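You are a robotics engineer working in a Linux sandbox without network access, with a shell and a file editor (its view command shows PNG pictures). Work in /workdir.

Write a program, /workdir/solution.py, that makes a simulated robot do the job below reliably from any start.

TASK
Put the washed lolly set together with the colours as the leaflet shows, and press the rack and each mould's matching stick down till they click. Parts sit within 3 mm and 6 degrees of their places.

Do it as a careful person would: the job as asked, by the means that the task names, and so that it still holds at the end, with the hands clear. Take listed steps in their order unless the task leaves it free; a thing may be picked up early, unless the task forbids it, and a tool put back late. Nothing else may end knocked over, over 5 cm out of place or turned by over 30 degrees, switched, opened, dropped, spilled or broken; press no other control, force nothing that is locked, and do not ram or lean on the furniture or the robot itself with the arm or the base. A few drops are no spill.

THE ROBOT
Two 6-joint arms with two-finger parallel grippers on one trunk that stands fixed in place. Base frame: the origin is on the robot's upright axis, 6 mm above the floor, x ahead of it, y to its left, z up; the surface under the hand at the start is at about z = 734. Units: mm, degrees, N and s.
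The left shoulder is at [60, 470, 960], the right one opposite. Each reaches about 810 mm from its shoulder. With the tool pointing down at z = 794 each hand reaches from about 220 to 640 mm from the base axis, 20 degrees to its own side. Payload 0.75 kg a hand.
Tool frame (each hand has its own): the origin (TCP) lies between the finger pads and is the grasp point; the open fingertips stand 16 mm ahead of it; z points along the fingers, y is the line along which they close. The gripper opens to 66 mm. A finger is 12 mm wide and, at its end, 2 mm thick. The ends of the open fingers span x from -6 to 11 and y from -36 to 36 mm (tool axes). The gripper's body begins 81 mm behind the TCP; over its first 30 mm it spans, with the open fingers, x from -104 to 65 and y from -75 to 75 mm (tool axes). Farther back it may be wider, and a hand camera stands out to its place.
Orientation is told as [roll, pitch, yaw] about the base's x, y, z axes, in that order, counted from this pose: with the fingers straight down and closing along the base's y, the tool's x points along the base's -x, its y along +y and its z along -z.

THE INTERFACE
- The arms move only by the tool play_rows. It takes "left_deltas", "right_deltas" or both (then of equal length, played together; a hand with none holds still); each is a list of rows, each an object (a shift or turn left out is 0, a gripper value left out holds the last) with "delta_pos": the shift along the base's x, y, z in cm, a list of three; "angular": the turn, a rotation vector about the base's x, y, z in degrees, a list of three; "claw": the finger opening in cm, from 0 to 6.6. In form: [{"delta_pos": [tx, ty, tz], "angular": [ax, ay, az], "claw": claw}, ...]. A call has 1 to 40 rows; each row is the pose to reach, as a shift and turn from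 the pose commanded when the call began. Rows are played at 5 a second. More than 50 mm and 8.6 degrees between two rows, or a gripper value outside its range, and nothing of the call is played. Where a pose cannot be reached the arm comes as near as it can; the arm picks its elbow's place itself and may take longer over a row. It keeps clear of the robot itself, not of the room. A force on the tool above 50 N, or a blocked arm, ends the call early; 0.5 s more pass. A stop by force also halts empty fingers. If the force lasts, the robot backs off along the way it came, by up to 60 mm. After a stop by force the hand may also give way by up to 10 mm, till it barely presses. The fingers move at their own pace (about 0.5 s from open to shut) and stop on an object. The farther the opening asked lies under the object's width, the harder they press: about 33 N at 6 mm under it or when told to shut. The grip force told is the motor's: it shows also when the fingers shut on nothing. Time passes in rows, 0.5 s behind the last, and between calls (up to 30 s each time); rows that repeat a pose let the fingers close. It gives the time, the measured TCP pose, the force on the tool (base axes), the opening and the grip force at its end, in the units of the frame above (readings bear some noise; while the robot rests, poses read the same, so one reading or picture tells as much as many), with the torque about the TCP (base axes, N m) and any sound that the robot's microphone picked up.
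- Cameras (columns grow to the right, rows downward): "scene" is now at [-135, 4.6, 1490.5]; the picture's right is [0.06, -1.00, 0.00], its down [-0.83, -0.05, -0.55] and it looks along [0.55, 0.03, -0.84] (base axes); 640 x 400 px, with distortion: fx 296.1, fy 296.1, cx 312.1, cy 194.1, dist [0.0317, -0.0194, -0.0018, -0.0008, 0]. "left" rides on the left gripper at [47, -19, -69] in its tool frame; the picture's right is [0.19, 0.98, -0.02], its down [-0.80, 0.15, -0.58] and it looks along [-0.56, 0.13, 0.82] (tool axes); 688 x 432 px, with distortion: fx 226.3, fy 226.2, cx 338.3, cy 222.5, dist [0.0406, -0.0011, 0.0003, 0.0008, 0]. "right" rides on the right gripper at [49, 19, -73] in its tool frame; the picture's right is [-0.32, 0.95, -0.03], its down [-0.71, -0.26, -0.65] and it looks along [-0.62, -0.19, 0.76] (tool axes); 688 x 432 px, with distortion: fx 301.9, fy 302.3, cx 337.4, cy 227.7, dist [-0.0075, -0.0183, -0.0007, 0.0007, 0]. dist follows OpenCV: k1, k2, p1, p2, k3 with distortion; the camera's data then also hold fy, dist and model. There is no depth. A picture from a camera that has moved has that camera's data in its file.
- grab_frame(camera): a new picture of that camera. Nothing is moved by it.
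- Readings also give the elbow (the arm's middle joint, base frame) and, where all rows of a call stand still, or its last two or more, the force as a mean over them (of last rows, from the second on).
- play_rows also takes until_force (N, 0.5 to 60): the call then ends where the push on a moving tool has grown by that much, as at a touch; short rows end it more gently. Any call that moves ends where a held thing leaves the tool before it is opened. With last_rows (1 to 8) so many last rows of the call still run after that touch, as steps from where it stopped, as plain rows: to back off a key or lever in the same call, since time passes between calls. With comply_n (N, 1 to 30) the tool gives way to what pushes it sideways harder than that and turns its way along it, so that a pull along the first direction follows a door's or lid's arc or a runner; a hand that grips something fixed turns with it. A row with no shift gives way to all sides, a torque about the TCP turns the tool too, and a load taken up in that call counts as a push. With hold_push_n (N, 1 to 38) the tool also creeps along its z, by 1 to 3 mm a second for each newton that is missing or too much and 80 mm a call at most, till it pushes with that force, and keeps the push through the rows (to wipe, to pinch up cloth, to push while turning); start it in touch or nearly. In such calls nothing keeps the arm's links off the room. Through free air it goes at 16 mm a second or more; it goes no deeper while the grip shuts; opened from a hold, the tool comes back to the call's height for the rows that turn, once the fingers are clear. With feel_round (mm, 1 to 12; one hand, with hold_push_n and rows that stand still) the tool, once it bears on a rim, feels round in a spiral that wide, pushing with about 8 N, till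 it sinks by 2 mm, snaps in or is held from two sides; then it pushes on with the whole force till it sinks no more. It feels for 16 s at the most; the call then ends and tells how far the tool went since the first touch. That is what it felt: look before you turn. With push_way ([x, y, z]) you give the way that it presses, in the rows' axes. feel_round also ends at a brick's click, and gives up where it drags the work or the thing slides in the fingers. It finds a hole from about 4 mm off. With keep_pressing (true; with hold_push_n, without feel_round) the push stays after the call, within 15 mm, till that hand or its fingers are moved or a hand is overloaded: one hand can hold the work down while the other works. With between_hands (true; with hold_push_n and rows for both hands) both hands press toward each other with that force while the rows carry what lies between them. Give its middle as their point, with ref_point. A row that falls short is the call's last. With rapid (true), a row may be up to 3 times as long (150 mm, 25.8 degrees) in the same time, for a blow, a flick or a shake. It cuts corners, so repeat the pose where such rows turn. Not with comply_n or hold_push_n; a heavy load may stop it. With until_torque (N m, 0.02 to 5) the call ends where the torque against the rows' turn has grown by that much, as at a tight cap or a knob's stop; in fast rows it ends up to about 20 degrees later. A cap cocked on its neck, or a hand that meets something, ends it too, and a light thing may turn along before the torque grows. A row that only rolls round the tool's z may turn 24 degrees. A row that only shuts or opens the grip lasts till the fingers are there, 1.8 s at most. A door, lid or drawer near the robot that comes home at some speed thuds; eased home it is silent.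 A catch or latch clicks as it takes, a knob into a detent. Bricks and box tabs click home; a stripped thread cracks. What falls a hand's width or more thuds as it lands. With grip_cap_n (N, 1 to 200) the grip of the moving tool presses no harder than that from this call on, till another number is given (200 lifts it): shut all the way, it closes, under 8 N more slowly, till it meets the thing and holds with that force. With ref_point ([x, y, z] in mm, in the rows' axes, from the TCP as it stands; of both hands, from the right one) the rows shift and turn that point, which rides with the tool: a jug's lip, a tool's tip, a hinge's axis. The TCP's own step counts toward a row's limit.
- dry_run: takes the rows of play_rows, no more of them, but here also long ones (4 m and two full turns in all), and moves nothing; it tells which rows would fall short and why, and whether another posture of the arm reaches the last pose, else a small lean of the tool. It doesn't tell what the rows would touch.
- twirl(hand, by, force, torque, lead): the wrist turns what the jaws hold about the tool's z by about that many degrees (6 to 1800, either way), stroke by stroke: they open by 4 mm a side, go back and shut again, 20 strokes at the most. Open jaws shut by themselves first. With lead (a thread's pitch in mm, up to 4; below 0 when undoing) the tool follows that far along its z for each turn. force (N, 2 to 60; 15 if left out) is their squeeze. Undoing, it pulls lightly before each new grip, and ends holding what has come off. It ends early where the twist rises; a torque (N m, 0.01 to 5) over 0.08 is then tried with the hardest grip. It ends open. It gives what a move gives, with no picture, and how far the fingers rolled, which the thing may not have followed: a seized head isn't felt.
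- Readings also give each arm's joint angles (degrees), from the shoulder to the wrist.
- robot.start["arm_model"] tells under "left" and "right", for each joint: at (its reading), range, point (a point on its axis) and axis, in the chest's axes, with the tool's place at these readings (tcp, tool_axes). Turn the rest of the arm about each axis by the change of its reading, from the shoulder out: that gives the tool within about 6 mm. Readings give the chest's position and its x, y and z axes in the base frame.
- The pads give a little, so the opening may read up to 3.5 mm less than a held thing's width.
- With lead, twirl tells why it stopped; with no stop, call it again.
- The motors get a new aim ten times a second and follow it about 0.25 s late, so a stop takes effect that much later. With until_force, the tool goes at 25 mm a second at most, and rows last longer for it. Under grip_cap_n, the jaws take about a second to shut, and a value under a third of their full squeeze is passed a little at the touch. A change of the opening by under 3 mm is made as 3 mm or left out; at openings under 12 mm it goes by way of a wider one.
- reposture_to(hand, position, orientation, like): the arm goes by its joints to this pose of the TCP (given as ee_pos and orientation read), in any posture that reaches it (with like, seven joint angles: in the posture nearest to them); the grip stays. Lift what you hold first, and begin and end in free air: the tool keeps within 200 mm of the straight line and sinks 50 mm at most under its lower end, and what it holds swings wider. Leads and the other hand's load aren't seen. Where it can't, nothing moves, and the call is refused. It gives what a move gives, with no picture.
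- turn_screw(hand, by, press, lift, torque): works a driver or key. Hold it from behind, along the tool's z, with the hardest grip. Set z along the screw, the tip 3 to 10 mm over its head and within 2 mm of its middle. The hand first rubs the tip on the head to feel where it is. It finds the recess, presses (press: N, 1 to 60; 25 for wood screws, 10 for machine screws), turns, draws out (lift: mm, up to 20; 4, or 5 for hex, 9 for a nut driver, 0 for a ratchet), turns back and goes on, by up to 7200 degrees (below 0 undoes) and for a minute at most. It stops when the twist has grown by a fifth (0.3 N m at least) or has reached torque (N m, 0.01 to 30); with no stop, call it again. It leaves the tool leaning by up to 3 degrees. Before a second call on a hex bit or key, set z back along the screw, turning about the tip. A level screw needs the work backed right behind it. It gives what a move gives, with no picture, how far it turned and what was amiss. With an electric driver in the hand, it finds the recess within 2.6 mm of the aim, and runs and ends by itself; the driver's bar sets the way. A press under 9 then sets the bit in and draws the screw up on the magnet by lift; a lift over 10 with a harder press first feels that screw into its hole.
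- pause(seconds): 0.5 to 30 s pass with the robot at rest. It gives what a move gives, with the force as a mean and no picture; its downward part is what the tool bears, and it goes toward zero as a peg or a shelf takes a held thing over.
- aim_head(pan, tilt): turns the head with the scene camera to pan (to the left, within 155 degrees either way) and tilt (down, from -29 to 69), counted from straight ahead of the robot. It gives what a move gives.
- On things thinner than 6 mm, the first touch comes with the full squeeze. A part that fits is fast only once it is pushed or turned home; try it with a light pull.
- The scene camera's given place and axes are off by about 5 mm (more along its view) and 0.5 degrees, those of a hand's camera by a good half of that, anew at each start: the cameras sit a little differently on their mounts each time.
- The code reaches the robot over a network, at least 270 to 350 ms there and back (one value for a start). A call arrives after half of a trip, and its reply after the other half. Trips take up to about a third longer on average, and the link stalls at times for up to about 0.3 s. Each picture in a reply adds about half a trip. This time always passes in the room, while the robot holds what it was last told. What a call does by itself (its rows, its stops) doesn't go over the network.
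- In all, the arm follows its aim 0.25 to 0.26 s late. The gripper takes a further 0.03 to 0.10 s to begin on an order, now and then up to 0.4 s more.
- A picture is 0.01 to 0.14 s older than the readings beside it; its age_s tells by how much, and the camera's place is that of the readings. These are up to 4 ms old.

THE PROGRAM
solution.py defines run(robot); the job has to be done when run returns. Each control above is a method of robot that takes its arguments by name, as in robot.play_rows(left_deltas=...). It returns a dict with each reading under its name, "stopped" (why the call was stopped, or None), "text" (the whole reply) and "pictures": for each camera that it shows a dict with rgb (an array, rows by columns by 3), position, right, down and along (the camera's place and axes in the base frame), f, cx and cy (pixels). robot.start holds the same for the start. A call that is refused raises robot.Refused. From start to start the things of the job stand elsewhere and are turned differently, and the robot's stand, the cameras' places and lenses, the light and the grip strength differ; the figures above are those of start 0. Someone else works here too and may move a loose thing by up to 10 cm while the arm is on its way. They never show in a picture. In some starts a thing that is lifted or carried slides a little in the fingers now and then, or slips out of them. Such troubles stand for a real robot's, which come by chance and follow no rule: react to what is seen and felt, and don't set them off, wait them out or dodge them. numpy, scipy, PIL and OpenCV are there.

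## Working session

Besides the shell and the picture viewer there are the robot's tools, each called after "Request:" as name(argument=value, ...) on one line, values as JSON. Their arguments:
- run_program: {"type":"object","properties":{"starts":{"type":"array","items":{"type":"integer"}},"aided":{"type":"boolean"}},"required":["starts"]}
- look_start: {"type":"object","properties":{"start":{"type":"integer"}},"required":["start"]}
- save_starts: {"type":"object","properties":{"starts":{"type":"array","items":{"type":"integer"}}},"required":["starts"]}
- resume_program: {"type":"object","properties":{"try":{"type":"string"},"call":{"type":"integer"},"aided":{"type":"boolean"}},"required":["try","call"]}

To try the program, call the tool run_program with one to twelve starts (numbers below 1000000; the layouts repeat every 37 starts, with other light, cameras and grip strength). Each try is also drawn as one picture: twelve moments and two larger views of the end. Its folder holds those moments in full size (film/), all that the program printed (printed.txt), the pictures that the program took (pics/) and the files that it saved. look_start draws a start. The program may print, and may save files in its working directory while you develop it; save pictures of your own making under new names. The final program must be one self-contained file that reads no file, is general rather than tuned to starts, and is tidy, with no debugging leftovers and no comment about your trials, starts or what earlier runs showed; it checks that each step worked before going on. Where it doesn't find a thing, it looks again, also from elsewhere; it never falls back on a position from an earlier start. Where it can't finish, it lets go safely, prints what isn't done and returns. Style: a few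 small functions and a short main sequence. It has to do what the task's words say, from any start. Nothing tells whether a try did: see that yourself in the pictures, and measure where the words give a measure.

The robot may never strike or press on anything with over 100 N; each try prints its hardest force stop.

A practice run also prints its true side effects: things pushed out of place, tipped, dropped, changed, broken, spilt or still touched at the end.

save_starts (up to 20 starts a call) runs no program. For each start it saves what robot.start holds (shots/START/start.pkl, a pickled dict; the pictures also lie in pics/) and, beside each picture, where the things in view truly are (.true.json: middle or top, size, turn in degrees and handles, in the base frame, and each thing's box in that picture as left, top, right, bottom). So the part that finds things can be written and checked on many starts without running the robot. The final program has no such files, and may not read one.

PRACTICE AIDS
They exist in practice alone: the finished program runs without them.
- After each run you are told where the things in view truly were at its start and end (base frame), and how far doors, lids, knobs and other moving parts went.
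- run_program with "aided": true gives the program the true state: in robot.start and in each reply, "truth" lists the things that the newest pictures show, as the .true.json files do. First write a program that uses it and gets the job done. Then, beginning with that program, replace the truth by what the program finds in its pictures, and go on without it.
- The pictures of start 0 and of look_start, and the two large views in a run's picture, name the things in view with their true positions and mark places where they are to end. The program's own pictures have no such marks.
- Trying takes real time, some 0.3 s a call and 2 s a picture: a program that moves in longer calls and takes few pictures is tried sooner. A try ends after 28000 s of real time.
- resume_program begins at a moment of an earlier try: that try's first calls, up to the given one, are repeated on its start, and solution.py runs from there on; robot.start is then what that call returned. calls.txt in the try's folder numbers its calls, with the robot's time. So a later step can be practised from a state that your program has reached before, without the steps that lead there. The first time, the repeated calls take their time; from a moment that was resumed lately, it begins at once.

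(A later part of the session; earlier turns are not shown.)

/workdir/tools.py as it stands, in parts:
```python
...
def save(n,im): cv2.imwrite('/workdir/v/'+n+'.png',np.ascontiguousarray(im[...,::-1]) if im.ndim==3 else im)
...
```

Request:
run_program(starts=[2022,2023,2025,2026,2027,2028,2030,2031,2032,2034,2035,2036])

```text
start 2022: the program ran to its end; ended at 1290 s after 582 calls; force stops 0; side effects: none; picture: runs/039_start2022/film.png
truly, at the start (base frame, mm): lolly stand middle [603.0, 41.0, 774.0], turned -105.0 degrees; orange lolly mould middle [342.0, 197.0, 773.0], turned 104.0 degrees; blue lolly mould middle [668.0, 367.0, 773.0], turned -103.0 degrees; green lolly mould middle [390.0, 299.0, 773.0], turned 0.0 degrees; purple lolly mould middle [505.0, 243.0, 773.0], turned 109.0 degrees; yellow lolly mould middle [439.0, 172.0, 773.0], turned -25.0 degrees; red lolly mould middle [589.0, 212.0, 773.0], turned 79.0 degrees; lolly rack middle [407.0, 27.0, 751.0], turned -98.0 degrees; orange lolly stick middle [416.0, -128.0, 758.0], turned -84.0 degrees; blue lolly stick middle [663.0, -205.0, 758.0], turned -62.0 degrees; green lolly stick middle [484.0, -297.0, 758.0], turned -111.0 degrees; purple lolly stick middle [354.0, -144.0, 758.0], turned 163.0 degrees; yellow lolly stick middle [397.0, -231.0, 776.0], turned -147.0 degrees; red lolly stick middle [588.0, -121.0, 758.0], turned 88.0 degrees; stick block middle [501.0, -211.0, 753.0], turned -89.0 degrees; pump collar middle [435.0, 382.0, 754.0], turned 81.0 degrees
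truly, at the end (base frame, mm): lolly stand middle [382.0, 43.0, 774.0], turned -89.0 degrees; orange lolly mould middle [351.0, 102.0, 781.0], turned 91.0 degrees; blue lolly mould middle [352.0, 42.0, 781.0], turned 92.0 degrees; green lolly mould middle [353.0, -19.0, 781.0], turned 91.0 degrees; purple lolly mould middle [411.0, 103.0, 781.0], turned 93.0 degrees; yellow lolly mould middle [413.0, 44.0, 781.0], turned 91.0 degrees; red lolly mould middle [412.0, -16.0, 781.0], turned 91.0 degrees; lolly rack middle [382.0, 43.0, 811.0], turned -89.0 degrees; orange lolly stick middle [351.0, 102.0, 808.0], turned 91.0 degrees; blue lolly stick middle [352.0, 42.0, 808.0], turned 91.0 degrees; green lolly stick middle [353.0, -19.0, 808.0], turned 91.0 degrees; purple lolly stick middle [411.0, 104.0, 809.0], turned -88.0 degrees; yellow lolly stick middle [413.0, 45.0, 809.0], turned -88.0 degrees; red lolly stick middle [412.0, -15.0, 809.0], turned 91.0 degrees; green pump head middle [336.0, 408.0, 748.0], turned -64.0 degrees; pump collar middle [426.0, 475.0, 754.0], turned 64.0 degrees
The lolly set is put together.

start 2023: the program ran to its end; ended at 1273 s after 562 calls; force stops 0; side effects: none; picture: runs/039_start2023/film.png
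truly, at the start (base frame, mm): lolly stand middle [547.0, -4.0, 765.0], turned -65.0 degrees; orange lolly mould middle [571.0, 294.0, 764.0], turned 65.0 degrees; blue lolly mould middle [502.0, 211.0, 764.0], turned -167.0 degrees; green lolly mould middle [344.0, 242.0, 764.0], turned -77.0 degrees; purple lolly mould middle [570.0, 212.0, 764.0], turned 97.0 degrees; yellow lolly mould middle [283.0, 258.0, 764.0], turned -172.0 degrees; red lolly mould middle [422.0, 274.0, 764.0], turned 123.0 degrees; lolly rack middle [381.0, 17.0, 744.0], turned -68.0 degrees; orange lolly stick middle [313.0, -284.0, 751.0], turned 77.0 degrees; blue lolly stick middle [363.0, -160.0, 751.0], turned -115.0 degrees; green lolly stick middle [566.0, -191.0, 750.0], turned 44.0 degrees; purple lolly stick middle [337.0, -342.0, 751.0], turned 70.0 degrees; yellow lolly stick middle [284.0, -167.0, 751.0], turned 7.0 degrees; red lolly stick middle [625.0, -203.0, 751.0], turned -144.0 degrees; pump barrel middle [461.0, 359.0, 787.0], turned -111.0 degrees; pump collar middle [342.0, 323.0, 748.0], turned 108.0 degrees
truly, at the end (base frame, mm): lolly stand middle [363.0, 15.0, 765.0], turned -88.0 degrees; orange lolly mould middle [334.0, 70.0, 772.0], turned -87.0 degrees; blue lolly mould middle [336.0, 14.0, 772.0], turned -89.0 degrees; green lolly mould middle [337.0, -40.0, 772.0], turned 92.0 degrees; purple lolly mould middle [389.0, 72.0, 772.0], turned 92.0 degrees; yellow lolly mould middle [391.0, 16.0, 772.0], turned 92.0 degrees; red lolly mould middle [392.0, -38.0, 772.0], turned -89.0 degrees; lolly rack middle [363.0, 15.0, 800.0], turned -88.0 degrees; orange lolly stick middle [334.0, 70.0, 797.0], turned 90.0 degrees; blue lolly stick middle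 [336.0, 14.0, 798.0], turned 91.0 degrees; green lolly stick middle [337.0, -39.0, 797.0], turned 91.0 degrees; purple lolly stick middle [389.0, 72.0, 797.0], turned -89.0 degrees; yellow lolly stick middle [391.0, 17.0, 797.0], turned 93.0 degrees; red lolly stick middle [392.0, -38.0, 797.0], turned -90.0 degrees; pump barrel middle [478.0, 403.0, 787.0], turned -111.0 degrees; pump barrel middle [461.0, 359.0, 787.0], turned -111.0 degrees
the green stick is not where it was
The lolly set is put together.

start 2025: the program ran to its end; ended at 1221 s after 543 calls; force stops 0; side effects: none; picture: runs/039_start2025/film.png
truly, at the start (base frame, mm): lolly stand middle [564.0, -166.0, 781.0], turned -103.0 degrees; purple lolly mould middle [592.0, 25.0, 780.0], turned -49.0 degrees; yellow lolly mould middle [302.0, -277.0, 780.0], turned -178.0 degrees; red lolly mould middle [341.0, 110.0, 780.0], turned 71.0 degrees; blue lolly mould middle [512.0, 32.0, 780.0], turned 27.0 degrees; orange lolly mould middle [386.0, 167.0, 780.0], turned -160.0 degrees; green lolly mould middle [415.0, 74.0, 780.0], turned 111.0 degrees; lolly rack middle [387.0, -142.0, 758.0], turned 77.0 degrees; purple lolly stick middle [649.0, -459.0, 765.0], turned -44.0 degrees; yellow lolly stick middle [319.0, -325.0, 766.0], turned -54.0 degrees; red lolly stick middle [368.0, -462.0, 765.0], turned -122.0 degrees; blue lolly stick middle [462.0, -476.0, 765.0], turned 85.0 degrees; orange lolly stick middle [603.0, -337.0, 766.0], turned -83.0 degrees; green lolly stick middle [327.0, -387.0, 780.0], turned 76.0 degrees; stick block middle [436.0, -383.0, 760.0], turned -96.0 degrees; pump collar middle [445.0, 211.0, 760.0], turned 92.0 degrees
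truly, at the end (base frame, mm): 
The lolly set is put together.

start 2026: the program ran to its end; ended at 1327 s after 589 calls; force stops 0; side effects: none; picture: runs/039_start2026/film.png
truly, at the start (base frame, mm): lolly stand middle [504.0, -57.0, 781.0], turned 81.0 degrees; green lolly mould middle [554.0, 86.0, 780.0], turned 94.0 degrees; purple lolly mould middle [389.0, 139.0, 780.0], turned -9.0 degrees; red lolly mould middle [414.0, 223.0, 780.0], turned 45.0 degrees; orange lolly mould middle [510.0, 196.0, 780.0], turned 28.0 degrees; yellow lolly mould middle [690.0, 128.0, 780.0], turned 165.0 degrees; blue lolly mould middle [477.0, 123.0, 780.0], turned 42.0 degrees; lolly rack middle [347.0, -31.0, 759.0], turned -106.0 degrees; green lolly stick middle [467.0, -213.0, 766.0], turned -107.0 degrees; purple lolly stick middle [320.0, -296.0, 793.0], turned -6.0 degrees; red lolly stick middle [581.0, -379.0, 766.0], turned -94.0 degrees; orange lolly stick middle [222.0, -295.0, 766.0], turned -93.0 degrees; yellow lolly stick middle [379.0, -361.0, 766.0], turned 69.0 degrees; blue lolly stick middle [562.0, -273.0, 766.0], turned -17.0 degrees; stick block middle [400.0, -280.0, 761.0], turned -107.0 degrees; pump collar middle [505.0, 282.0, 762.0], turned 26.0 degrees
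truly, at the end (base frame, mm): lolly stand middle [358.0, -29.0, 781.0], turned 80.0 degrees; green lolly mould middle [339.0, 32.0, 788.0], turned 80.0 degrees; purple lolly mould middle [330.0, -24.0, 788.0], turned 82.0 degrees; red lolly mould middle [320.0, -80.0, 788.0], turned -98.0 degrees; orange lolly mould middle [396.0, 23.0, 788.0], turned -99.0 degrees; yellow lolly mould middle [386.0, -34.0, 788.0], turned 79.0 degrees; blue lolly mould middle [376.0, -91.0, 788.0], turned -98.0 degrees; lolly rack middle [358.0, -29.0, 817.0], turned -100.0 degrees; green lolly stick middle [339.0, 32.0, 814.0], turned -98.0 degrees; purple lolly stick middle [330.0, -23.0, 814.0], turned 80.0 degrees; red lolly stick middle [320.0, -80.0, 814.0], turned 80.0 degrees; orange lolly stick middle [397.0, 23.0, 815.0], turned 82.0 degrees; yellow lolly stick middle [386.0, -34.0, 815.0], turned 82.0 degrees; blue lolly stick middle [376.0, -91.0, 814.0], turned 81.0 degrees; crank grip middle [372.0, -499.0, 761.0], turned 102.0 degrees; drive plate middle [273.0, -544.0, 775.0], turned -104.0 degrees
The lolly set is put together.

start 2027: the program ran to its end; ended at 1174 s after 516 calls; force stops 0; side effects: none; picture: runs/039_start2027/film.png
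truly, at the start (base frame, mm): lolly stand middle [544.0, 46.0, 770.0], turned 98.0 degrees; blue lolly mould middle [547.0, 208.0, 769.0], turned 31.0 degrees; yellow lolly mould middle [487.0, 357.0, 769.0], turned 5.0 degrees; purple lolly mould middle [576.0, 289.0, 769.0], turned -2.0 degrees; green lolly mould middle [320.0, 311.0, 769.0], turned -178.0 degrees; red lolly mould middle [391.0, 293.0, 769.0], turned 133.0 degrees; orange lolly mould middle [340.0, 245.0, 769.0], turned 45.0 degrees; lolly rack middle [364.0, 43.0, 746.0], turned -92.0 degrees; blue lolly stick middle [461.0, -154.0, 783.0], turned -104.0 degrees; yellow lolly stick middle [333.0, -118.0, 754.0], turned -77.0 degrees; purple lolly stick middle [314.0, -223.0, 754.0], turned 8.0 degrees; green lolly stick middle [556.0, -248.0, 769.0], turned -13.0 degrees; red lolly stick middle [470.0, -237.0, 783.0], turned 19.0 degrees; orange lolly stick middle [616.0, -156.0, 754.0], turned 163.0 degrees; green pump head middle [293.0, 382.0, 743.0], turned -97.0 degrees; pump collar middle [366.0, 417.0, 748.0], turned 109.0 degrees
truly, at the end (base frame, mm): lolly stand middle [345.0, 60.0, 770.0], turned 90.0 degrees; blue lolly mould middle [315.0, 122.0, 778.0], turned 89.0 degrees; yellow lolly mould middle [315.0, 59.0, 778.0], turned -89.0 degrees; purple lolly mould middle [315.0, -2.0, 778.0], turned -90.0 degrees; green lolly mould middle [375.0, 122.0, 778.0], turned 90.0 degrees; red lolly mould middle [377.0, 61.0, 778.0], turned -90.0 degrees; orange lolly mould middle [378.0, -1.0, 778.0], turned 91.0 degrees; lolly rack middle [345.0, 60.0, 809.0], turned -90.0 degrees; blue lolly stick middle [315.0, 122.0, 806.0], turned -90.0 degrees; yellow lolly stick middle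 [315.0, 59.0, 806.0], turned 90.0 degrees; purple lolly stick middle [315.0, -2.0, 806.0], turned 89.0 degrees; green lolly stick middle [375.0, 122.0, 806.0], turned 91.0 degrees; red lolly stick middle [377.0, 61.0, 806.0], turned 91.0 degrees; orange lolly stick middle [378.0, -1.0, 806.0], turned 89.0 degrees; pump collar middle [359.0, 516.0, 748.0], turned 55.0 degrees; pump collar middle [366.0, 417.0, 748.0], turned 109.0 degrees
the orange stick is not where it was
The lolly set is put together.

start 2028: the program ran to its end; ended at 1225 s after 567 calls; force stops 0; side effects: none; picture: runs/039_start2028/film.png
truly, at the start (base frame, mm): lolly stand middle [514.0, 1.0, 766.0], turned -87.0 degrees; yellow lolly mould middle [540.0, 316.0, 766.0], turned -176.0 degrees; green lolly mould middle [342.0, 273.0, 766.0], turned -18.0 degrees; red lolly mould middle [577.0, 174.0, 766.0], turned -9.0 degrees; purple lolly mould middle [514.0, 206.0, 766.0], turned -63.0 degrees; orange lolly mould middle [625.0, -61.0, 766.0], turned -106.0 degrees; blue lolly mould middle [679.0, 259.0, 766.0], turned -124.0 degrees; lolly rack middle [355.0, 49.0, 745.0], turned -99.0 degrees; yellow lolly stick middle [524.0, -177.0, 752.0], turned 138.0 degrees; green lolly stick middle [355.0, -110.0, 752.0], turned 84.0 degrees; red lolly stick middle [590.0, -166.0, 752.0], turned -67.0 degrees; purple lolly stick middle [553.0, -275.0, 752.0], turned -64.0 degrees; orange lolly stick middle [355.0, -289.0, 752.0], turned -96.0 degrees; blue lolly stick middle [270.0, -175.0, 752.0], turned 163.0 degrees; pump collar middle [413.0, 354.0, 748.0], turned 129.0 degrees; stick block middle [405.0, -200.0, 747.0], turned -98.0 degrees
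truly, at the end (base frame, mm): lolly stand middle [351.0, 60.0, 766.0], turned -89.0 degrees; yellow lolly mould middle [322.0, 116.0, 774.0], turned -89.0 degrees; green lolly mould middle [322.0, 60.0, 774.0], turned -90.0 degrees; red lolly mould middle [322.0, 3.0, 774.0], turned -90.0 degrees; purple lolly mould middle [379.0, 117.0, 774.0], turned -87.0 degrees; orange lolly mould middle [378.0, 61.0, 774.0], turned -90.0 degrees; blue lolly mould middle [380.0, 3.0, 774.0], turned 91.0 degrees; lolly rack middle [351.0, 60.0, 802.0], turned -90.0 degrees; yellow lolly stick middle [322.0, 116.0, 800.0], turned 91.0 degrees; green lolly stick middle [323.0, 60.0, 800.0], turned 89.0 degrees; red lolly stick middle [322.0, 3.0, 800.0], turned 90.0 degrees; purple lolly stick middle [379.0, 116.0, 800.0], turned -90.0 degrees; orange lolly stick middle [378.0, 62.0, 800.0], turned -90.0 degrees; blue lolly stick middle [380.0, 4.0, 800.0], turned -90.0 degrees; green pump head middle [366.0, 412.0, 743.0], turned -50.0 degrees; drive plate middle [306.0, -430.0, 759.0], turned -107.0 degrees
the left arm stopped: stopped in row 2 (left hand): the held thing left the tool; the commanded pose is now the measured one
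The lolly set is put together.

start 2030: the program ran to its end; ended at 1287 s after 564 calls; force stops 0; side effects: none; picture: runs/039_start2030/film.png
truly, at the start (base frame, mm): lolly stand middle [555.0, -18.0, 782.0], turned -86.0 degrees; purple lolly mould middle [329.0, 196.0, 781.0], turned 171.0 degrees; yellow lolly mould middle [390.0, 254.0, 781.0], turned 174.0 degrees; green lolly mould middle [623.0, 308.0, 781.0], turned 25.0 degrees; red lolly mould middle [401.0, 172.0, 781.0], turned 162.0 degrees; orange lolly mould middle [560.0, 179.0, 781.0], turned 119.0 degrees; blue lolly mould middle [458.0, 176.0, 781.0], turned 86.0 degrees; lolly rack middle [401.0, -3.0, 760.0], turned -81.0 degrees; purple lolly stick middle [311.0, -264.0, 767.0], turned -44.0 degrees; yellow lolly stick middle [306.0, -177.0, 767.0], turned -116.0 degrees; green lolly stick middle [530.0, -310.0, 767.0], turned -114.0 degrees; red lolly stick middle [621.0, -253.0, 767.0], turned -141.0 degrees; orange lolly stick middle [452.0, -265.0, 794.0], turned -47.0 degrees; blue lolly stick middle [583.0, -203.0, 767.0], turned -13.0 degrees; stick block middle [452.0, -227.0, 762.0], turned -90.0 degrees; green pump head middle [348.0, 336.0, 758.0], turned -54.0 degrees
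truly, at the end (base frame, mm): lolly stand middle [358.0, -3.0, 782.0], turned -91.0 degrees; purple lolly mould middle [329.0, 55.0, 789.0], turned 89.0 degrees; yellow lolly mould middle [328.0, -3.0, 789.0], turned -92.0 degrees; green lolly mould middle [326.0, -62.0, 789.0], turned -91.0 degrees; red lolly mould middle [387.0, 55.0, 789.0], turned -91.0 degrees; orange lolly mould middle [388.0, -4.0, 789.0], turned 89.0 degrees; blue lolly mould middle [384.0, -63.0, 789.0], turned 89.0 degrees; lolly rack middle [358.0, -3.0, 818.0], turned -91.0 degrees; purple lolly stick middle [329.0, 54.0, 816.0], turned 89.0 degrees; yellow lolly stick middle [328.0, -3.0, 816.0], turned 89.0 degrees; green lolly stick middle [326.0, -62.0, 816.0], turned 87.0 degrees; red lolly stick middle [387.0, 54.0, 815.0], turned -91.0 degrees; orange lolly stick middle [388.0, -4.0, 815.0], turned 88.0 degrees; blue lolly stick middle [384.0, -63.0, 815.0], turned 89.0 degrees; pump collar middle [364.0, 475.0, 763.0], turned 48.0 degrees; drive plate middle [397.0, -483.0, 776.0], turned -55.0 degrees
The lolly set is put together.

start 2031: the program ran to its end; ended at 1415 s after 594 calls; force stops 0; side effects: none; picture: runs/039_start2031/film.png
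truly, at the start (base frame, mm): lolly stand middle [592.0, 24.0, 764.0], turned 78.0 degrees; purple lolly mould middle [422.0, 328.0, 764.0], turned -162.0 degrees; yellow lolly mould middle [579.0, 252.0, 764.0], turned -11.0 degrees; green lolly mould middle [408.0, 91.0, 764.0], turned -65.0 degrees; red lolly mould middle [534.0, 308.0, 764.0], turned -31.0 degrees; orange lolly mould middle [471.0, 241.0, 764.0], turned 28.0 degrees; blue lolly mould middle [636.0, 175.0, 764.0], turned 146.0 degrees; lolly rack middle [381.0, -8.0, 743.0], turned -8.0 degrees; purple lolly stick middle [532.0, -121.0, 750.0], turned 74.0 degrees; yellow lolly stick middle [301.0, -127.0, 750.0], turned 179.0 degrees; green lolly stick middle [520.0, -278.0, 750.0], turned 80.0 degrees; red lolly stick middle [603.0, -166.0, 750.0], turned -115.0 degrees; orange lolly stick middle [388.0, -239.0, 766.0], turned -122.0 degrees; blue lolly stick middle [441.0, -150.0, 776.0], turned 16.0 degrees; pump collar middle [468.0, 383.0, 746.0], turned 57.0 degrees; stick block middle [436.0, -188.0, 745.0], turned -98.0 degrees
truly, at the end (base frame, mm): lolly stand middle [366.0, 39.0, 764.0], turned 78.0 degrees; purple lolly mould middle [350.0, 101.0, 771.0], turned 79.0 degrees; yellow lolly mould middle [338.0, 45.0, 771.0], turned -101.0 degrees; green lolly mould middle [325.0, -10.0, 771.0], turned 78.0 degrees; red lolly mould middle [406.0, 89.0, 771.0], turned -100.0 degrees; orange lolly mould middle [393.0, 33.0, 771.0], turned -102.0 degrees; blue lolly mould middle [381.0, -21.0, 771.0], turned 79.0 degrees; lolly rack middle [366.0, 39.0, 800.0], turned 78.0 degrees; purple lolly stick middle [350.0, 100.0, 797.0], turned 75.0 degrees; yellow lolly stick middle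 [338.0, 45.0, 797.0], turned 78.0 degrees; green lolly stick middle [326.0, -10.0, 797.0], turned 78.0 degrees; red lolly stick middle [405.0, 88.0, 797.0], turned -102.0 degrees; orange lolly stick middle [393.0, 34.0, 797.0], turned -102.0 degrees; blue lolly stick middle [381.0, -21.0, 797.0], turned 76.0 degrees; drive plate middle [315.0, -473.0, 757.0], turned -124.0 degrees; green pump head middle [362.0, 448.0, 741.0], turned -76.0 degrees
the yellow mould is not where it was
The lolly set is put together.

start 2032: the program ran to its end; ended at 1534 s after 702 calls; force stops 0; side effects: none; picture: runs/039_start2032/film.png
truly, at the start (base frame, mm): lolly stand middle [574.0, -64.0, 763.0], turned 153.0 degrees; purple lolly mould middle [375.0, 175.0, 763.0], turned -95.0 degrees; yellow lolly mould middle [481.0, 141.0, 763.0], turned 45.0 degrees; orange lolly mould middle [590.0, 149.0, 763.0], turned -84.0 degrees; green lolly mould middle [481.0, 61.0, 763.0], turned 51.0 degrees; blue lolly mould middle [366.0, 81.0, 763.0], turned -137.0 degrees; red lolly mould middle [397.0, 241.0, 763.0], turned 42.0 degrees; lolly rack middle [361.0, -81.0, 742.0], turned -109.0 degrees; purple lolly stick middle [691.0, -410.0, 749.0], turned 83.0 degrees; yellow lolly stick middle [294.0, -266.0, 749.0], turned -148.0 degrees; orange lolly stick middle [264.0, -338.0, 749.0], turned -85.0 degrees; green lolly stick middle [389.0, -401.0, 748.0], turned 163.0 degrees; blue lolly stick middle [467.0, -256.0, 749.0], turned 107.0 degrees; red lolly stick middle [564.0, -251.0, 749.0], turned -116.0 degrees; pump collar middle [520.0, 242.0, 746.0], turned 122.0 degrees; green pump head middle [401.0, 302.0, 741.0], turned -83.0 degrees
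truly, at the end (base frame, mm): lolly stand middle [380.0, -20.0, 763.0], turned 91.0 degrees; purple lolly mould middle [352.0, 36.0, 770.0], turned -89.0 degrees; yellow lolly mould middle [353.0, -21.0, 770.0], turned -89.0 degrees; orange lolly mould middle [354.0, -77.0, 770.0], turned 91.0 degrees; green lolly mould middle [408.0, 37.0, 770.0], turned 91.0 degrees; blue lolly mould middle [409.0, -20.0, 770.0], turned -89.0 degrees; red lolly mould middle [410.0, -76.0, 770.0], turned -88.0 degrees; lolly rack middle [380.0, -20.0, 798.0], turned 91.0 degrees; purple lolly stick middle [352.0, 36.0, 796.0], turned -89.0 degrees; yellow lolly stick middle [353.0, -21.0, 796.0], turned 91.0 degrees; orange lolly stick middle [354.0, -76.0, 796.0], turned -89.0 degrees; green lolly stick middle [408.0, 38.0, 796.0], turned -89.0 degrees; blue lolly stick middle [409.0, -19.0, 796.0], turned -89.0 degrees; red lolly stick middle [410.0, -76.0, 796.0], turned 92.0 degrees; crank grip middle [369.0, -485.0, 744.0], turned 114.0 degrees; drive plate middle [309.0, -594.0, 758.0], turned -87.0 degrees
the red stick can't be pressed as it lies
The lolly set is put together.

start 2034: the program ran to its end; ended at 1574 s after 741 calls; force stops 0; side effects: none; picture: runs/039_start2034/film.png
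truly, at the start (base frame, mm): lolly stand middle [571.0, 2.0, 777.0], turned -110.0 degrees; yellow lolly mould middle [568.0, 158.0, 777.0], turned -133.0 degrees; green lolly mould middle [437.0, 339.0, 777.0], turned 112.0 degrees; red lolly mould middle [517.0, 291.0, 777.0], turned -52.0 degrees; purple lolly mould middle [633.0, 185.0, 777.0], turned -38.0 degrees; orange lolly mould middle [584.0, 228.0, 777.0], turned 52.0 degrees; blue lolly mould middle [506.0, 173.0, 777.0], turned 79.0 degrees; lolly rack middle [386.0, 12.0, 757.0], turned -90.0 degrees; yellow lolly stick middle [521.0, -148.0, 764.0], turned -33.0 degrees; green lolly stick middle [606.0, -171.0, 764.0], turned 147.0 degrees; red lolly stick middle [564.0, -263.0, 764.0], turned -122.0 degrees; purple lolly stick middle [538.0, -297.0, 769.0], turned 38.0 degrees; orange lolly stick middle [289.0, -249.0, 764.0], turned -140.0 degrees; blue lolly stick middle [308.0, -153.0, 764.0], turned 107.0 degrees; stick block middle [439.0, -213.0, 758.0], turned -100.0 degrees; crank grip middle [405.0, -368.0, 758.0], turned 37.0 degrees
truly, at the end (base frame, mm): lolly stand middle [396.0, 17.0, 777.0], turned -91.0 degrees; yellow lolly mould middle [370.0, 72.0, 785.0], turned 89.0 degrees; green lolly mould middle [369.0, 16.0, 784.0], turned -91.0 degrees; red lolly mould middle [367.0, -37.0, 784.0], turned -92.0 degrees; purple lolly mould middle [424.0, 72.0, 784.0], turned -91.0 degrees; orange lolly mould middle [423.0, 15.0, 784.0], turned -91.0 degrees; blue lolly mould middle [422.0, -39.0, 784.0], turned 89.0 degrees; lolly rack middle [396.0, 17.0, 812.0], turned -91.0 degrees; yellow lolly stick middle [370.0, 72.0, 810.0], turned -90.0 degrees; green lolly stick middle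 [369.0, 16.0, 810.0], turned -91.0 degrees; red lolly stick middle [367.0, -37.0, 810.0], turned -92.0 degrees; purple lolly stick middle [425.0, 72.0, 810.0], turned -90.0 degrees; orange lolly stick middle [423.0, 16.0, 810.0], turned -91.0 degrees; blue lolly stick middle [422.0, -39.0, 810.0], turned 88.0 degrees; drive plate middle [314.0, -447.0, 772.0], turned -91.0 degrees; crank grip middle [405.0, -368.0, 758.0], turned 37.0 degrees
the red mould is not where it was
the blue stick can't be pressed as it lies
The lolly set is put together.

start 2035: the program ran to its end; ended at 1319 s after 544 calls; force stops 0; side effects: none; picture: runs/039_start2035/film.png
truly, at the start (base frame, mm): lolly stand middle [547.0, 101.0, 768.0], turned -96.0 degrees; yellow lolly mould middle [311.0, 298.0, 768.0], turned -173.0 degrees; green lolly mould middle [656.0, 429.0, 767.0], turned -172.0 degrees; red lolly mould middle [471.0, 340.0, 768.0], turned -12.0 degrees; purple lolly mould middle [407.0, 320.0, 768.0], turned -59.0 degrees; orange lolly mould middle [551.0, 265.0, 768.0], turned -140.0 degrees; blue lolly mould middle [632.0, 346.0, 768.0], turned -94.0 degrees; lolly rack middle [372.0, 148.0, 746.0], turned 99.0 degrees; yellow lolly stick middle [313.0, -110.0, 754.0], turned 40.0 degrees; green lolly stick middle [595.0, -134.0, 754.0], turned -35.0 degrees; red lolly stick middle [532.0, -94.0, 780.0], turned 54.0 degrees; purple lolly stick middle [606.0, -205.0, 751.0], turned -153.0 degrees; orange lolly stick middle [469.0, -191.0, 768.0], turned -4.0 degrees; blue lolly stick middle [344.0, -187.0, 754.0], turned -125.0 degrees; stick block middle [460.0, -134.0, 748.0], turned -89.0 degrees; crank grip middle [507.0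, -329.0, 748.0], turned 126.0 degrees
truly, at the end (base frame, mm): lolly stand middle [366.0, 55.0, 768.0], turned -94.0 degrees; yellow lolly mould middle [341.0, 115.0, 776.0], turned 86.0 degrees; green lolly mould middle [336.0, 57.0, 776.0], turned 87.0 degrees; red lolly mould middle [334.0, 0.0, 776.0], turned 86.0 degrees; purple lolly mould middle [399.0, 112.0, 776.0], turned 87.0 degrees; orange lolly mould middle [396.0, 53.0, 776.0], turned 86.0 degrees; blue lolly mould middle [390.0, -6.0, 776.0], turned 86.0 degrees; lolly rack middle [366.0, 55.0, 805.0], turned -94.0 degrees; yellow lolly stick middle [341.0, 115.0, 802.0], turned -94.0 degrees; green lolly stick middle [337.0, 58.0, 802.0], turned -95.0 degrees; red lolly stick middle [334.0, -1.0, 802.0], turned 86.0 degrees; purple lolly stick middle [399.0, 112.0, 802.0], turned -94.0 degrees; orange lolly stick middle [396.0, 53.0, 802.0], turned 86.0 degrees; blue lolly stick middle [390.0, -7.0, 802.0], turned -93.0 degrees; pump collar middle [400.0, 431.0, 750.0], turned 91.0 degrees; green pump head middle [310.0, 550.0, 744.0], turned -112.0 degrees
the green mould is not where it was
The lolly set is put together.

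start 2036: the program ran to its end; ended at 1366 s after 582 calls; force stops 0; side effects: none; picture: runs/039_start2036/film.png
truly, at the start (base frame, mm): lolly stand middle [536.0, -6.0, 779.0], turned 89.0 degrees; orange lolly mould middle [553.0, 315.0, 778.0], turned -139.0 degrees; blue lolly mould middle [647.0, 24.0, 778.0], turned 25.0 degrees; green lolly mould middle [606.0, 168.0, 778.0], turned -170.0 degrees; purple lolly mould middle [334.0, 242.0, 778.0], turned -68.0 degrees; yellow lolly mould middle [481.0, 163.0, 778.0], turned 94.0 degrees; red lolly mould middle [328.0, 342.0, 778.0], turned 73.0 degrees; lolly rack middle [378.0, 53.0, 755.0], turned -88.0 degrees; orange lolly stick middle [316.0, -220.0, 758.0], turned -138.0 degrees; blue lolly stick middle [626.0, -179.0, 763.0], turned -151.0 degrees; green lolly stick middle [541.0, -232.0, 792.0], turned -148.0 degrees; purple lolly stick middle [347.0, -289.0, 762.0], turned 54.0 degrees; yellow lolly stick middle [339.0, -107.0, 763.0], turned 78.0 degrees; red lolly stick middle [541.0, -146.0, 792.0], turned 109.0 degrees; pump collar middle [453.0, 413.0, 757.0], turned 129.0 degrees; stick block middle [461.0, -190.0, 757.0], turned -90.0 degrees
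truly, at the end (base frame, mm): lolly stand middle [357.0, 21.0, 779.0], turned 91.0 degrees; orange lolly mould middle [325.0, 85.0, 787.0], turned 90.0 degrees; blue lolly mould middle [326.0, 21.0, 787.0], turned -89.0 degrees; green lolly mould middle [326.0, -42.0, 787.0], turned 91.0 degrees; purple lolly mould middle [389.0, 86.0, 787.0], turned 92.0 degrees; yellow lolly mould middle [388.0, 20.0, 787.0], turned 90.0 degrees; red lolly mould middle [390.0, -43.0, 787.0], turned -89.0 degrees; lolly rack middle [357.0, 21.0, 819.0], turned -89.0 degrees; orange lolly stick middle [325.0, 85.0, 816.0], turned -90.0 degrees; blue lolly stick middle [326.0, 21.0, 816.0], turned 90.0 degrees; green lolly stick middle [326.0, -42.0, 816.0], turned -89.0 degrees; purple lolly stick middle [389.0, 86.0, 816.0], turned -89.0 degrees; yellow lolly stick middle [388.0, 20.0, 816.0], turned 90.0 degrees; red lolly stick middle [390.0, -43.0, 816.0], turned 90.0 degrees; green pump head middle [297.0, 458.0, 751.0], turned -57.0 degrees; drive plate middle [344.0, -466.0, 767.0], turned -135.0 degrees
the orange stick is not where it was
The lolly set is put together.
```

```bash
cd /workdir && cmp solution.py old/final_v10.py && echo same && wc -l solution.py && ls runs/039_start2025 runs/039_start2025/film && ls runs/039_start2025/pics | tail -20 && cat runs/039_start2025/printed.txt
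```

```text
same
1924 solution.py
runs/039_start2025:
calls.txt
film
film.png
pics
printed.txt
solution.py

runs/039_start2025/film:
00_0s.png
01_31s.png
02_69s.png
03_110s.png
04_172s.png
05_297s.png
06_373s.png
07_525s.png
08_748s.png
09_930s.png
10_1091s.png
11_1221s.png
551_right.json
551_right.png
553_right.json
553_right.png
555_right.json
555_right.png
564_right.json
564_right.png
566_left.json
566_left.png
569_left.json
569_left.png
576_left.json
576_left.png
577_right.json
577_right.png
593_left.json
593_left.png
594_right.json
594_right.png
The lolly set is put together.
```

View /workdir/runs/039_start2025/film.png

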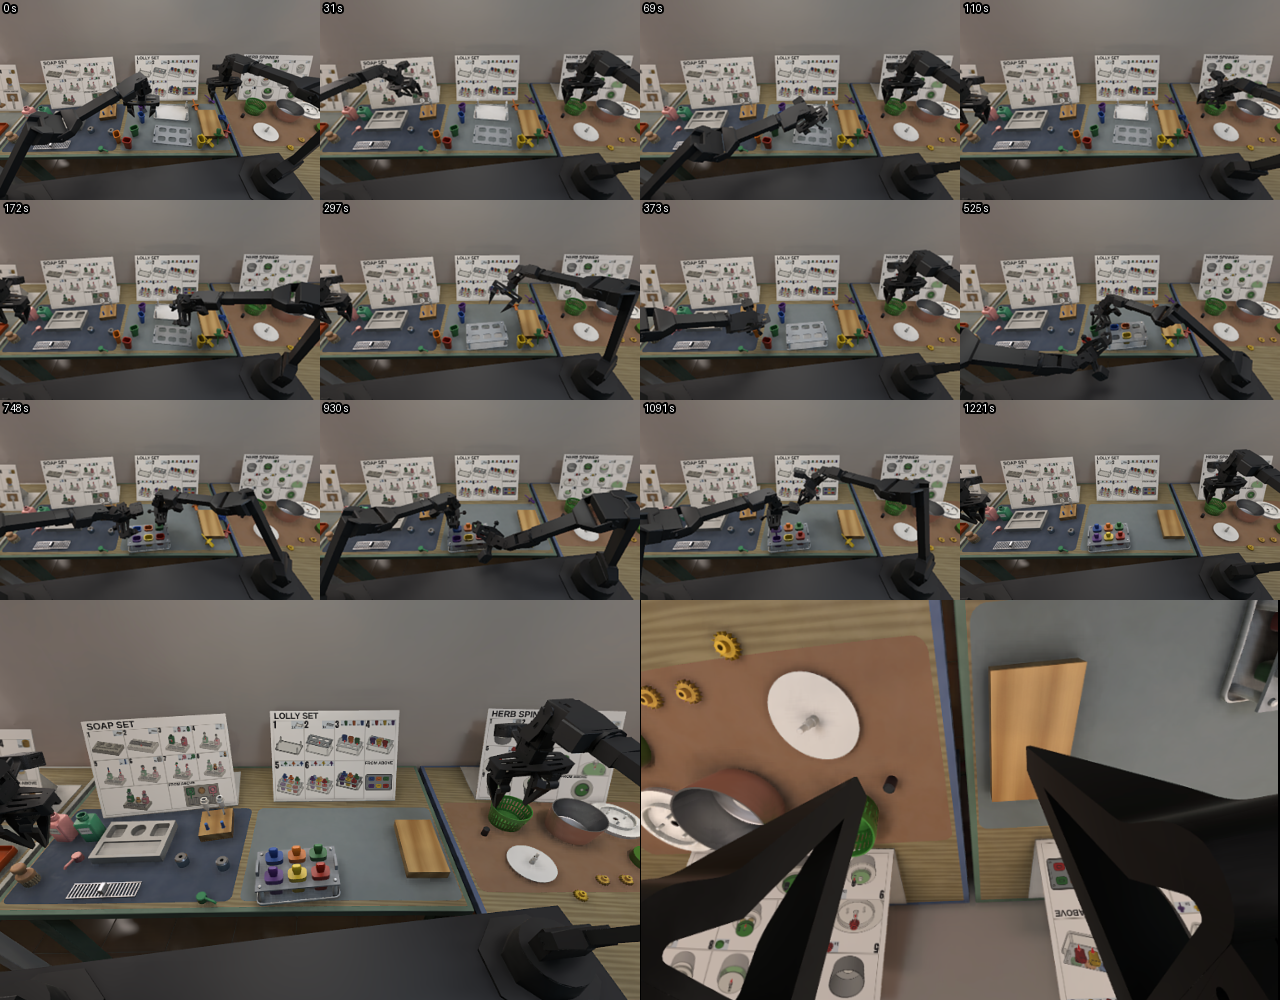

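```bash
cd /workdir && ls runs/039_start2025/pics/*.png | tr '\n' ' ' | sed 's#runs/039_start2025/pics/##g'; echo; tail -30 runs/039_start2025/calls.txt | cut -c1-220; grep -ci click runs/039_start2025/calls.txt; python3 -c "
from PIL import Image
a=Image.open('runs/039_start2025/film/11_1221s.png').convert('RGB'); print(a.size)
s=a.size[0]/640
c1=a.crop([int(v*s) for v in (240,225,360,315)]).resize((720,540),Image.LANCZOS)
c2=a.crop([int(v*s) for v in (265,105,405,210)]).resize((720,540),Image.LANCZOS)
l=Image.open('runs/039_start2025/pics/593_left.png').convert('RGB'); r=Image.open('runs/039_start2025/pics/594_right.png').convert('RGB')
o=Image.new('RGB',(1440,540+432)); o.paste(c1,(0,0)); o.paste(c2,(720,0)); o.paste(l,(0,540)); o.paste(r,(720,540)); o.save('/tmp/end2025.png')
"
```

```text
000_left.png 000_right.png 000_scene.png 004_scene.png 006_left.png 009_left.png 011_left.png 014_left.png 016_left.png 019_left.png 021_left.png 023_left.png 026_left.png 028_left.png 031_left.png 033_left.png 036_left.png 038_left.png 041_left.png 043_left.png 046_left.png 048_left.png 051_left.png 053_left.png 056_left.png 059_left.png 061_left.png 064_left.png 068_right.png 070_right.png 073_right.png 075_right.png 078_right.png 080_right.png 083_right.png 085_right.png 088_right.png 090_right.png 092_right.png 095_right.png 097_right.png 099_right.png 102_right.png 104_right.png 107_right.png 109_right.png 112_right.png 114_right.png 116_right.png 119_right.png 123_right.png 125_right.png 133_right.png 134_left.png 136_right.png 137_left.png 142_right.png 143_left.png 146_right.png 147_left.png 151_right.png 153_right.png 162_right.png 165_right.png 167_right.png 169_right.png 180_right.png 182_right.png 185_right.png 188_left.png 190_left.png 198_left.png 199_right.png 208_left.png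 209_right.png 213_right.png 215_right.png 225_right.png 226_left.png 234_right.png 235_left.png 238_right.png 240_right.png 246_right.png 247_left.png 254_right.png 255_left.png 257_right.png 259_right.png 267_right.png 268_left.png 280_right.png 281_left.png 284_right.png 286_right.png 295_right.png 296_left.png 303_right.png 304_left.png 307_left.png 309_left.png 317_left.png 318_right.png 324_left.png 325_right.png 328_right.png 330_right.png 338_right.png 340_right.png 342_right.png 345_right.png 347_right.png 355_right.png 356_left.png 374_right.png 375_left.png 377_right.png 379_right.png 386_right.png 388_left.png 390_left.png 399_left.png 400_right.png 414_left.png 415_right.png 417_right.png 419_right.png 425_right.png 428_left.png 430_left.png 437_left.png 438_right.png 461_left.png 462_right.png 464_right.png 466_right.png 471_right.png 473_left.png 475_left.png 485_left.png 486_right.png 503_left.png 504_right.png 508_right.png 510_right.png 518_right.png 520_left.png 522_left.png 532_left.png 533_right.png 550_left.png 551_right.png 553_right.png 555_right.png 564_right.png 566_left.png 569_left.png 576_left.png 577_right.png 593_left.png 594_right.png 
514 1171.0 s play_rows
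515 1172.2 s play_rows
516 1172.5 s grab_frame
517 1174.3 s play_rows
518 1175.7 s play_rows
519 1177.1 s play_rows
520 1179.1 s play_rows
521 1184.1 s play_rows
522 1188.0 s play_rows
523 1188.3 s grab_frame
524 1188.8 s grab_frame
525 1190.3 s play_rows
526 1192.2 s play_rows
527 1193.3 s play_rows
528 1194.5 s play_rows
529 1195.7 s play_rows
530 1196.9 s play_rows
531 1198.1 s play_rows
532 1199.3 s play_rows
533 1200.5 s play_rows
534 1201.7 s play_rows
535 1202.9 s play_rows
536 1204.1 s play_rows
537 1205.1 s play_rows
538 1206.5 s play_rows
539 1208.5 s play_rows
540 1208.8 s grab_frame
541 1209.3 s grab_frame
542 1215.3 s play_rows
543 1220.7 s play_rows
0
(640, 400)
```

View /tmp/end2025.png

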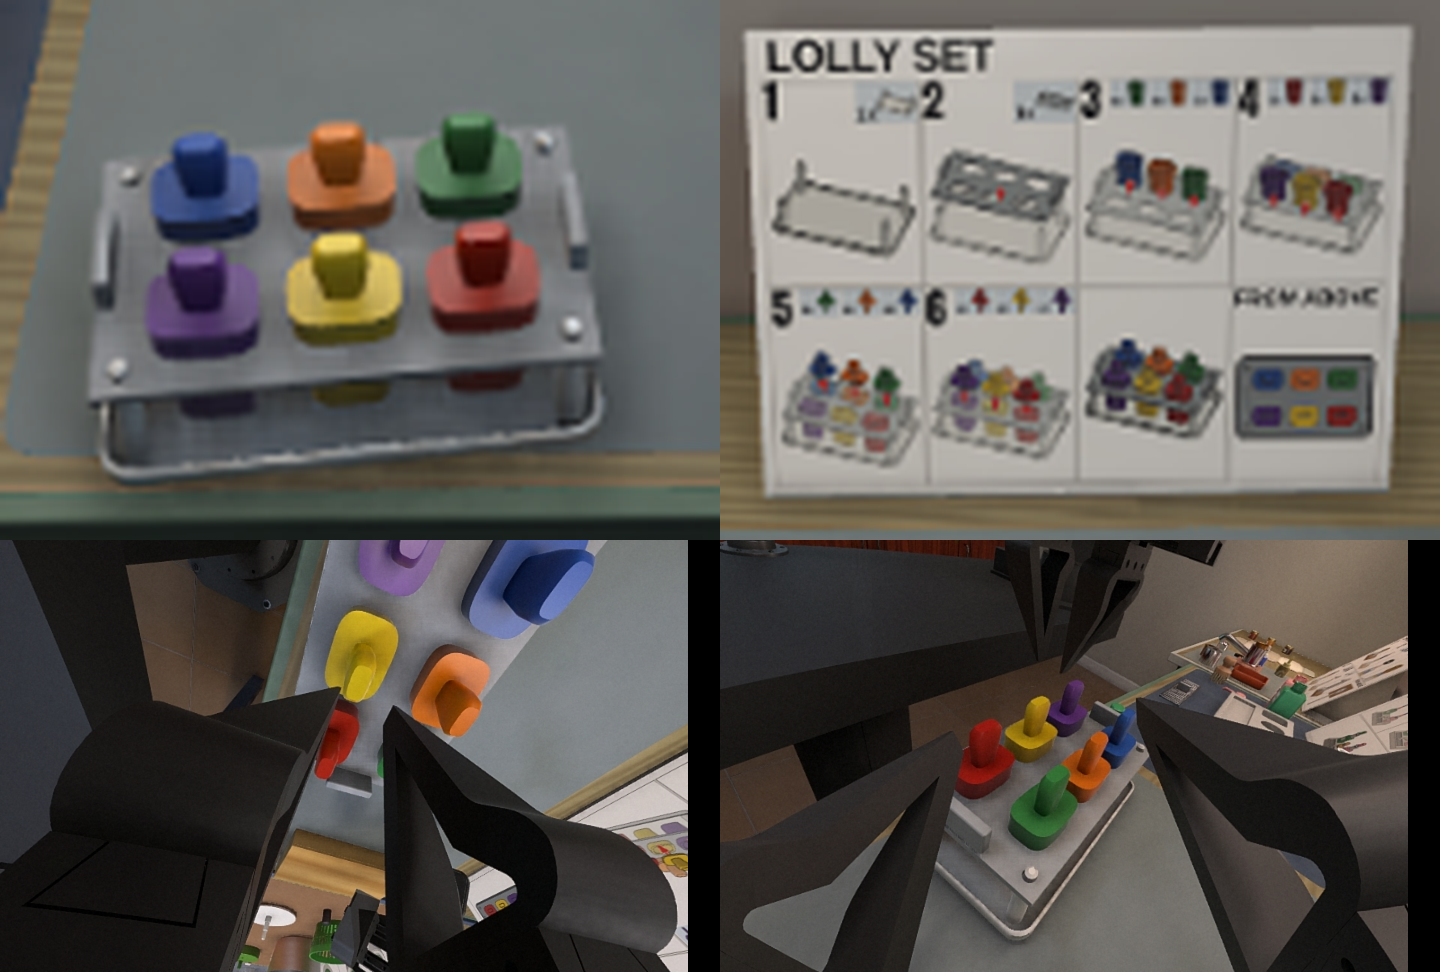

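```bash
cd /workdir && cmp solution.py old/final_v10.py && cmp solution.py runs/039_start2025/solution.py && cat > solution.py <<'EOF'
import json


def run(robot):
    for camera in ("scene", "left", "right"):
        reply = robot.grab_frame(camera=camera)
        print(camera, json.dumps(reply.get("truth"), default=str)[:5000])
EOF
echo probe written
```

```text
probe written
```

Request:
resume_program(try="039_start2025", call=541, aided=true)

```text
start 2025: the program ran to its end; ended at 1211 s after 3 calls; force stops 0; side effects: none; picture: runs/040_start2025/film.png
truly, at the start (base frame, mm): lolly stand middle [564.0, -166.0, 781.0], turned -103.0 degrees; purple lolly mould middle [592.0, 25.0, 780.0], turned -49.0 degrees; yellow lolly mould middle [302.0, -277.0, 780.0], turned -178.0 degrees; red lolly mould middle [341.0, 110.0, 780.0], turned 71.0 degrees; blue lolly mould middle [512.0, 32.0, 780.0], turned 27.0 degrees; orange lolly mould middle [386.0, 167.0, 780.0], turned -160.0 degrees; green lolly mould middle [415.0, 74.0, 780.0], turned 111.0 degrees; lolly rack middle [387.0, -142.0, 758.0], turned 77.0 degrees; purple lolly stick middle [649.0, -459.0, 765.0], turned -44.0 degrees; yellow lolly stick middle [319.0, -325.0, 766.0], turned -54.0 degrees; red lolly stick middle [368.0, -462.0, 765.0], turned -122.0 degrees; blue lolly stick middle [462.0, -476.0, 765.0], turned 85.0 degrees; orange lolly stick middle [603.0, -337.0, 766.0], turned -83.0 degrees; green lolly stick middle [327.0, -387.0, 780.0], turned 76.0 degrees; stick block middle [436.0, -383.0, 760.0], turned -96.0 degrees; pump collar middle [445.0, 211.0, 760.0], turned 92.0 degrees
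truly, at the end (base frame, mm): lolly stand middle [369.0, -5.0, 781.0], turned -91.0 degrees; purple lolly mould middle [339.0, 57.0, 788.0], turned -92.0 degrees; yellow lolly mould middle [339.0, -4.0, 788.0], turned -92.0 degrees; red lolly mould middle [338.0, -65.0, 788.0], turned 89.0 degrees; blue lolly mould middle [400.0, 55.0, 788.0], turned 89.0 degrees; orange lolly mould middle [399.0, -6.0, 788.0], turned 90.0 degrees; green lolly mould middle [398.0, -65.0, 788.0], turned 89.0 degrees; lolly rack middle [369.0, -5.0, 819.0], turned 89.0 degrees; purple lolly stick middle [339.0, 57.0, 816.0], turned -92.0 degrees; yellow lolly stick middle [339.0, -4.0, 816.0], turned 89.0 degrees; red lolly stick middle [338.0, -65.0, 816.0], turned -91.0 degrees; blue lolly stick middle [400.0, 55.0, 816.0], turned 89.0 degrees; orange lolly stick middle [399.0, -6.0, 816.0], turned -91.0 degrees; green lolly stick middle [398.0, -65.0, 816.0], turned -91.0 degrees; pump collar middle [445.0, 211.0, 760.0], turned 92.0 degrees; green pump head middle [335.0, 239.0, 755.0], turned -28.0 degrees
"foot_top_z": [745.0, 776.0]}, {"name": "green pump head", "centre": [335.0, 239.0, 755.0], "size": [25.0, 60.0, 21.0], "yaw": -28.0, "tilt": 0, "foot_top_z": [745.0, 766.0]}]
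right [{"name": "lolly stand", "centre": [369.0, -5.0, 781.0], "size": [225.0, 137.0, 72.0], "yaw": -91.0, "tilt": 0, "foot_top_z": [745.0, 817.0]}, {"name": "purple lolly mould", "centre": [339.0, 57.0, 788.0], "size": [46.0, 33.0, 71.0], "yaw": -92.0, "tilt": 0, "foot_top_z": [753.0, 824.0]}, {"name": "yellow lolly mould", "centre": [339.0, -4.0, 788.0], "size": [46.0, 33.0, 71.0], "yaw": -92.0, "tilt": 0, "foot_top_z": [753.0, 824.0]}, {"name": "red lolly mould", "centre": [338.0, -65.0, 788.0], "size": [46.0, 33.0, 71.0], "yaw": 89.0, "tilt": 0, "foot_top_z": [753.0, 824.0]}, {"name": "blue lolly mould", "centre": [400.0, 55.0, 788.0], "size": [46.0, 33.0, 71.0], "yaw": 89.0, "tilt": 0, "foot_top_z": [753.0, 824.0]}, {"name": "orange lolly mould", "centre": [399.0, -6.0, 788.0], "size": [46.0, 33.0, 71.0], "yaw": 90.0, "tilt": 0, "foot_top_z": [753.0, 824.0]}, {"name": "green lolly mould", "centre": [398.0, -65.0, 788.0], "size": [46.0, 33.0, 71.0], "yaw": 89.0, "tilt": 0, "foot_top_z": [753.0, 824.0]}, {"name": "lolly rack", "centre": [369.0, -5.0, 819.0], "size": [219.0, 126.0, 26.0], "yaw": 89.0, "tilt": 0, "foot_top_z": [806.0, 832.0]}, {"name": "purple lolly stick", "centre": [339.0, 57.0, 816.0], "size": [48.0, 35.0, 89.0], "yaw": -92.0, "tilt": 0, "foot_top_z": [771.0, 861.0]}, {"name": "yellow lolly stick", "centre": [339.0, -4.0, 816.0], "size": [48.0, 35.0, 89.0], "yaw": 89.0, "tilt": 0, "foot_top_z": [771.0, 861.0]}, {"name": "red lolly stick", "centre": [338.0, -65.0, 816.0], "size": [48.0, 35.0, 89.0], "yaw": -91.0, "tilt": 0, "foot_top_z": [771.0, 861.0]}, {"name": "blue lolly stick", "centre": [400.0, 55.0, 816.0], "size": [48.0, 35.0, 89.0], "yaw": 89.0, "tilt": 0, "foot_top_z": [771.0, 861.0]}, {"name": "orange lolly stick", "centre": [399.0, -6.0, 816.0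], "size": [48.0, 35.0, 89.0], "yaw": -91.0, "tilt": 0, "foot_top_z": [771.0, 861.0]}, {"name": "green lolly stick", "centre": [398.0, -65.0, 816.0], "size": [48.0, 35.0, 89.0], "yaw": -91.0, "tilt": 0, "foot_top_z": [771.0, 861.0]}, {"name": "pump collar", "centre": [445.0, 211.0, 760.0], "size": [34.0, 34.0, 32.0], "yaw": 92.0, "tilt": 0, "foot_top_z": [745.0, 776.0]}, {"name": "green pump head", "centre": [335.0, 239.0, 755.0], "size": [25.0, 60.0, 21.0], "yaw": -28.0, "tilt": 0, "foot_top_z": [745.0, 766.0]}]
```

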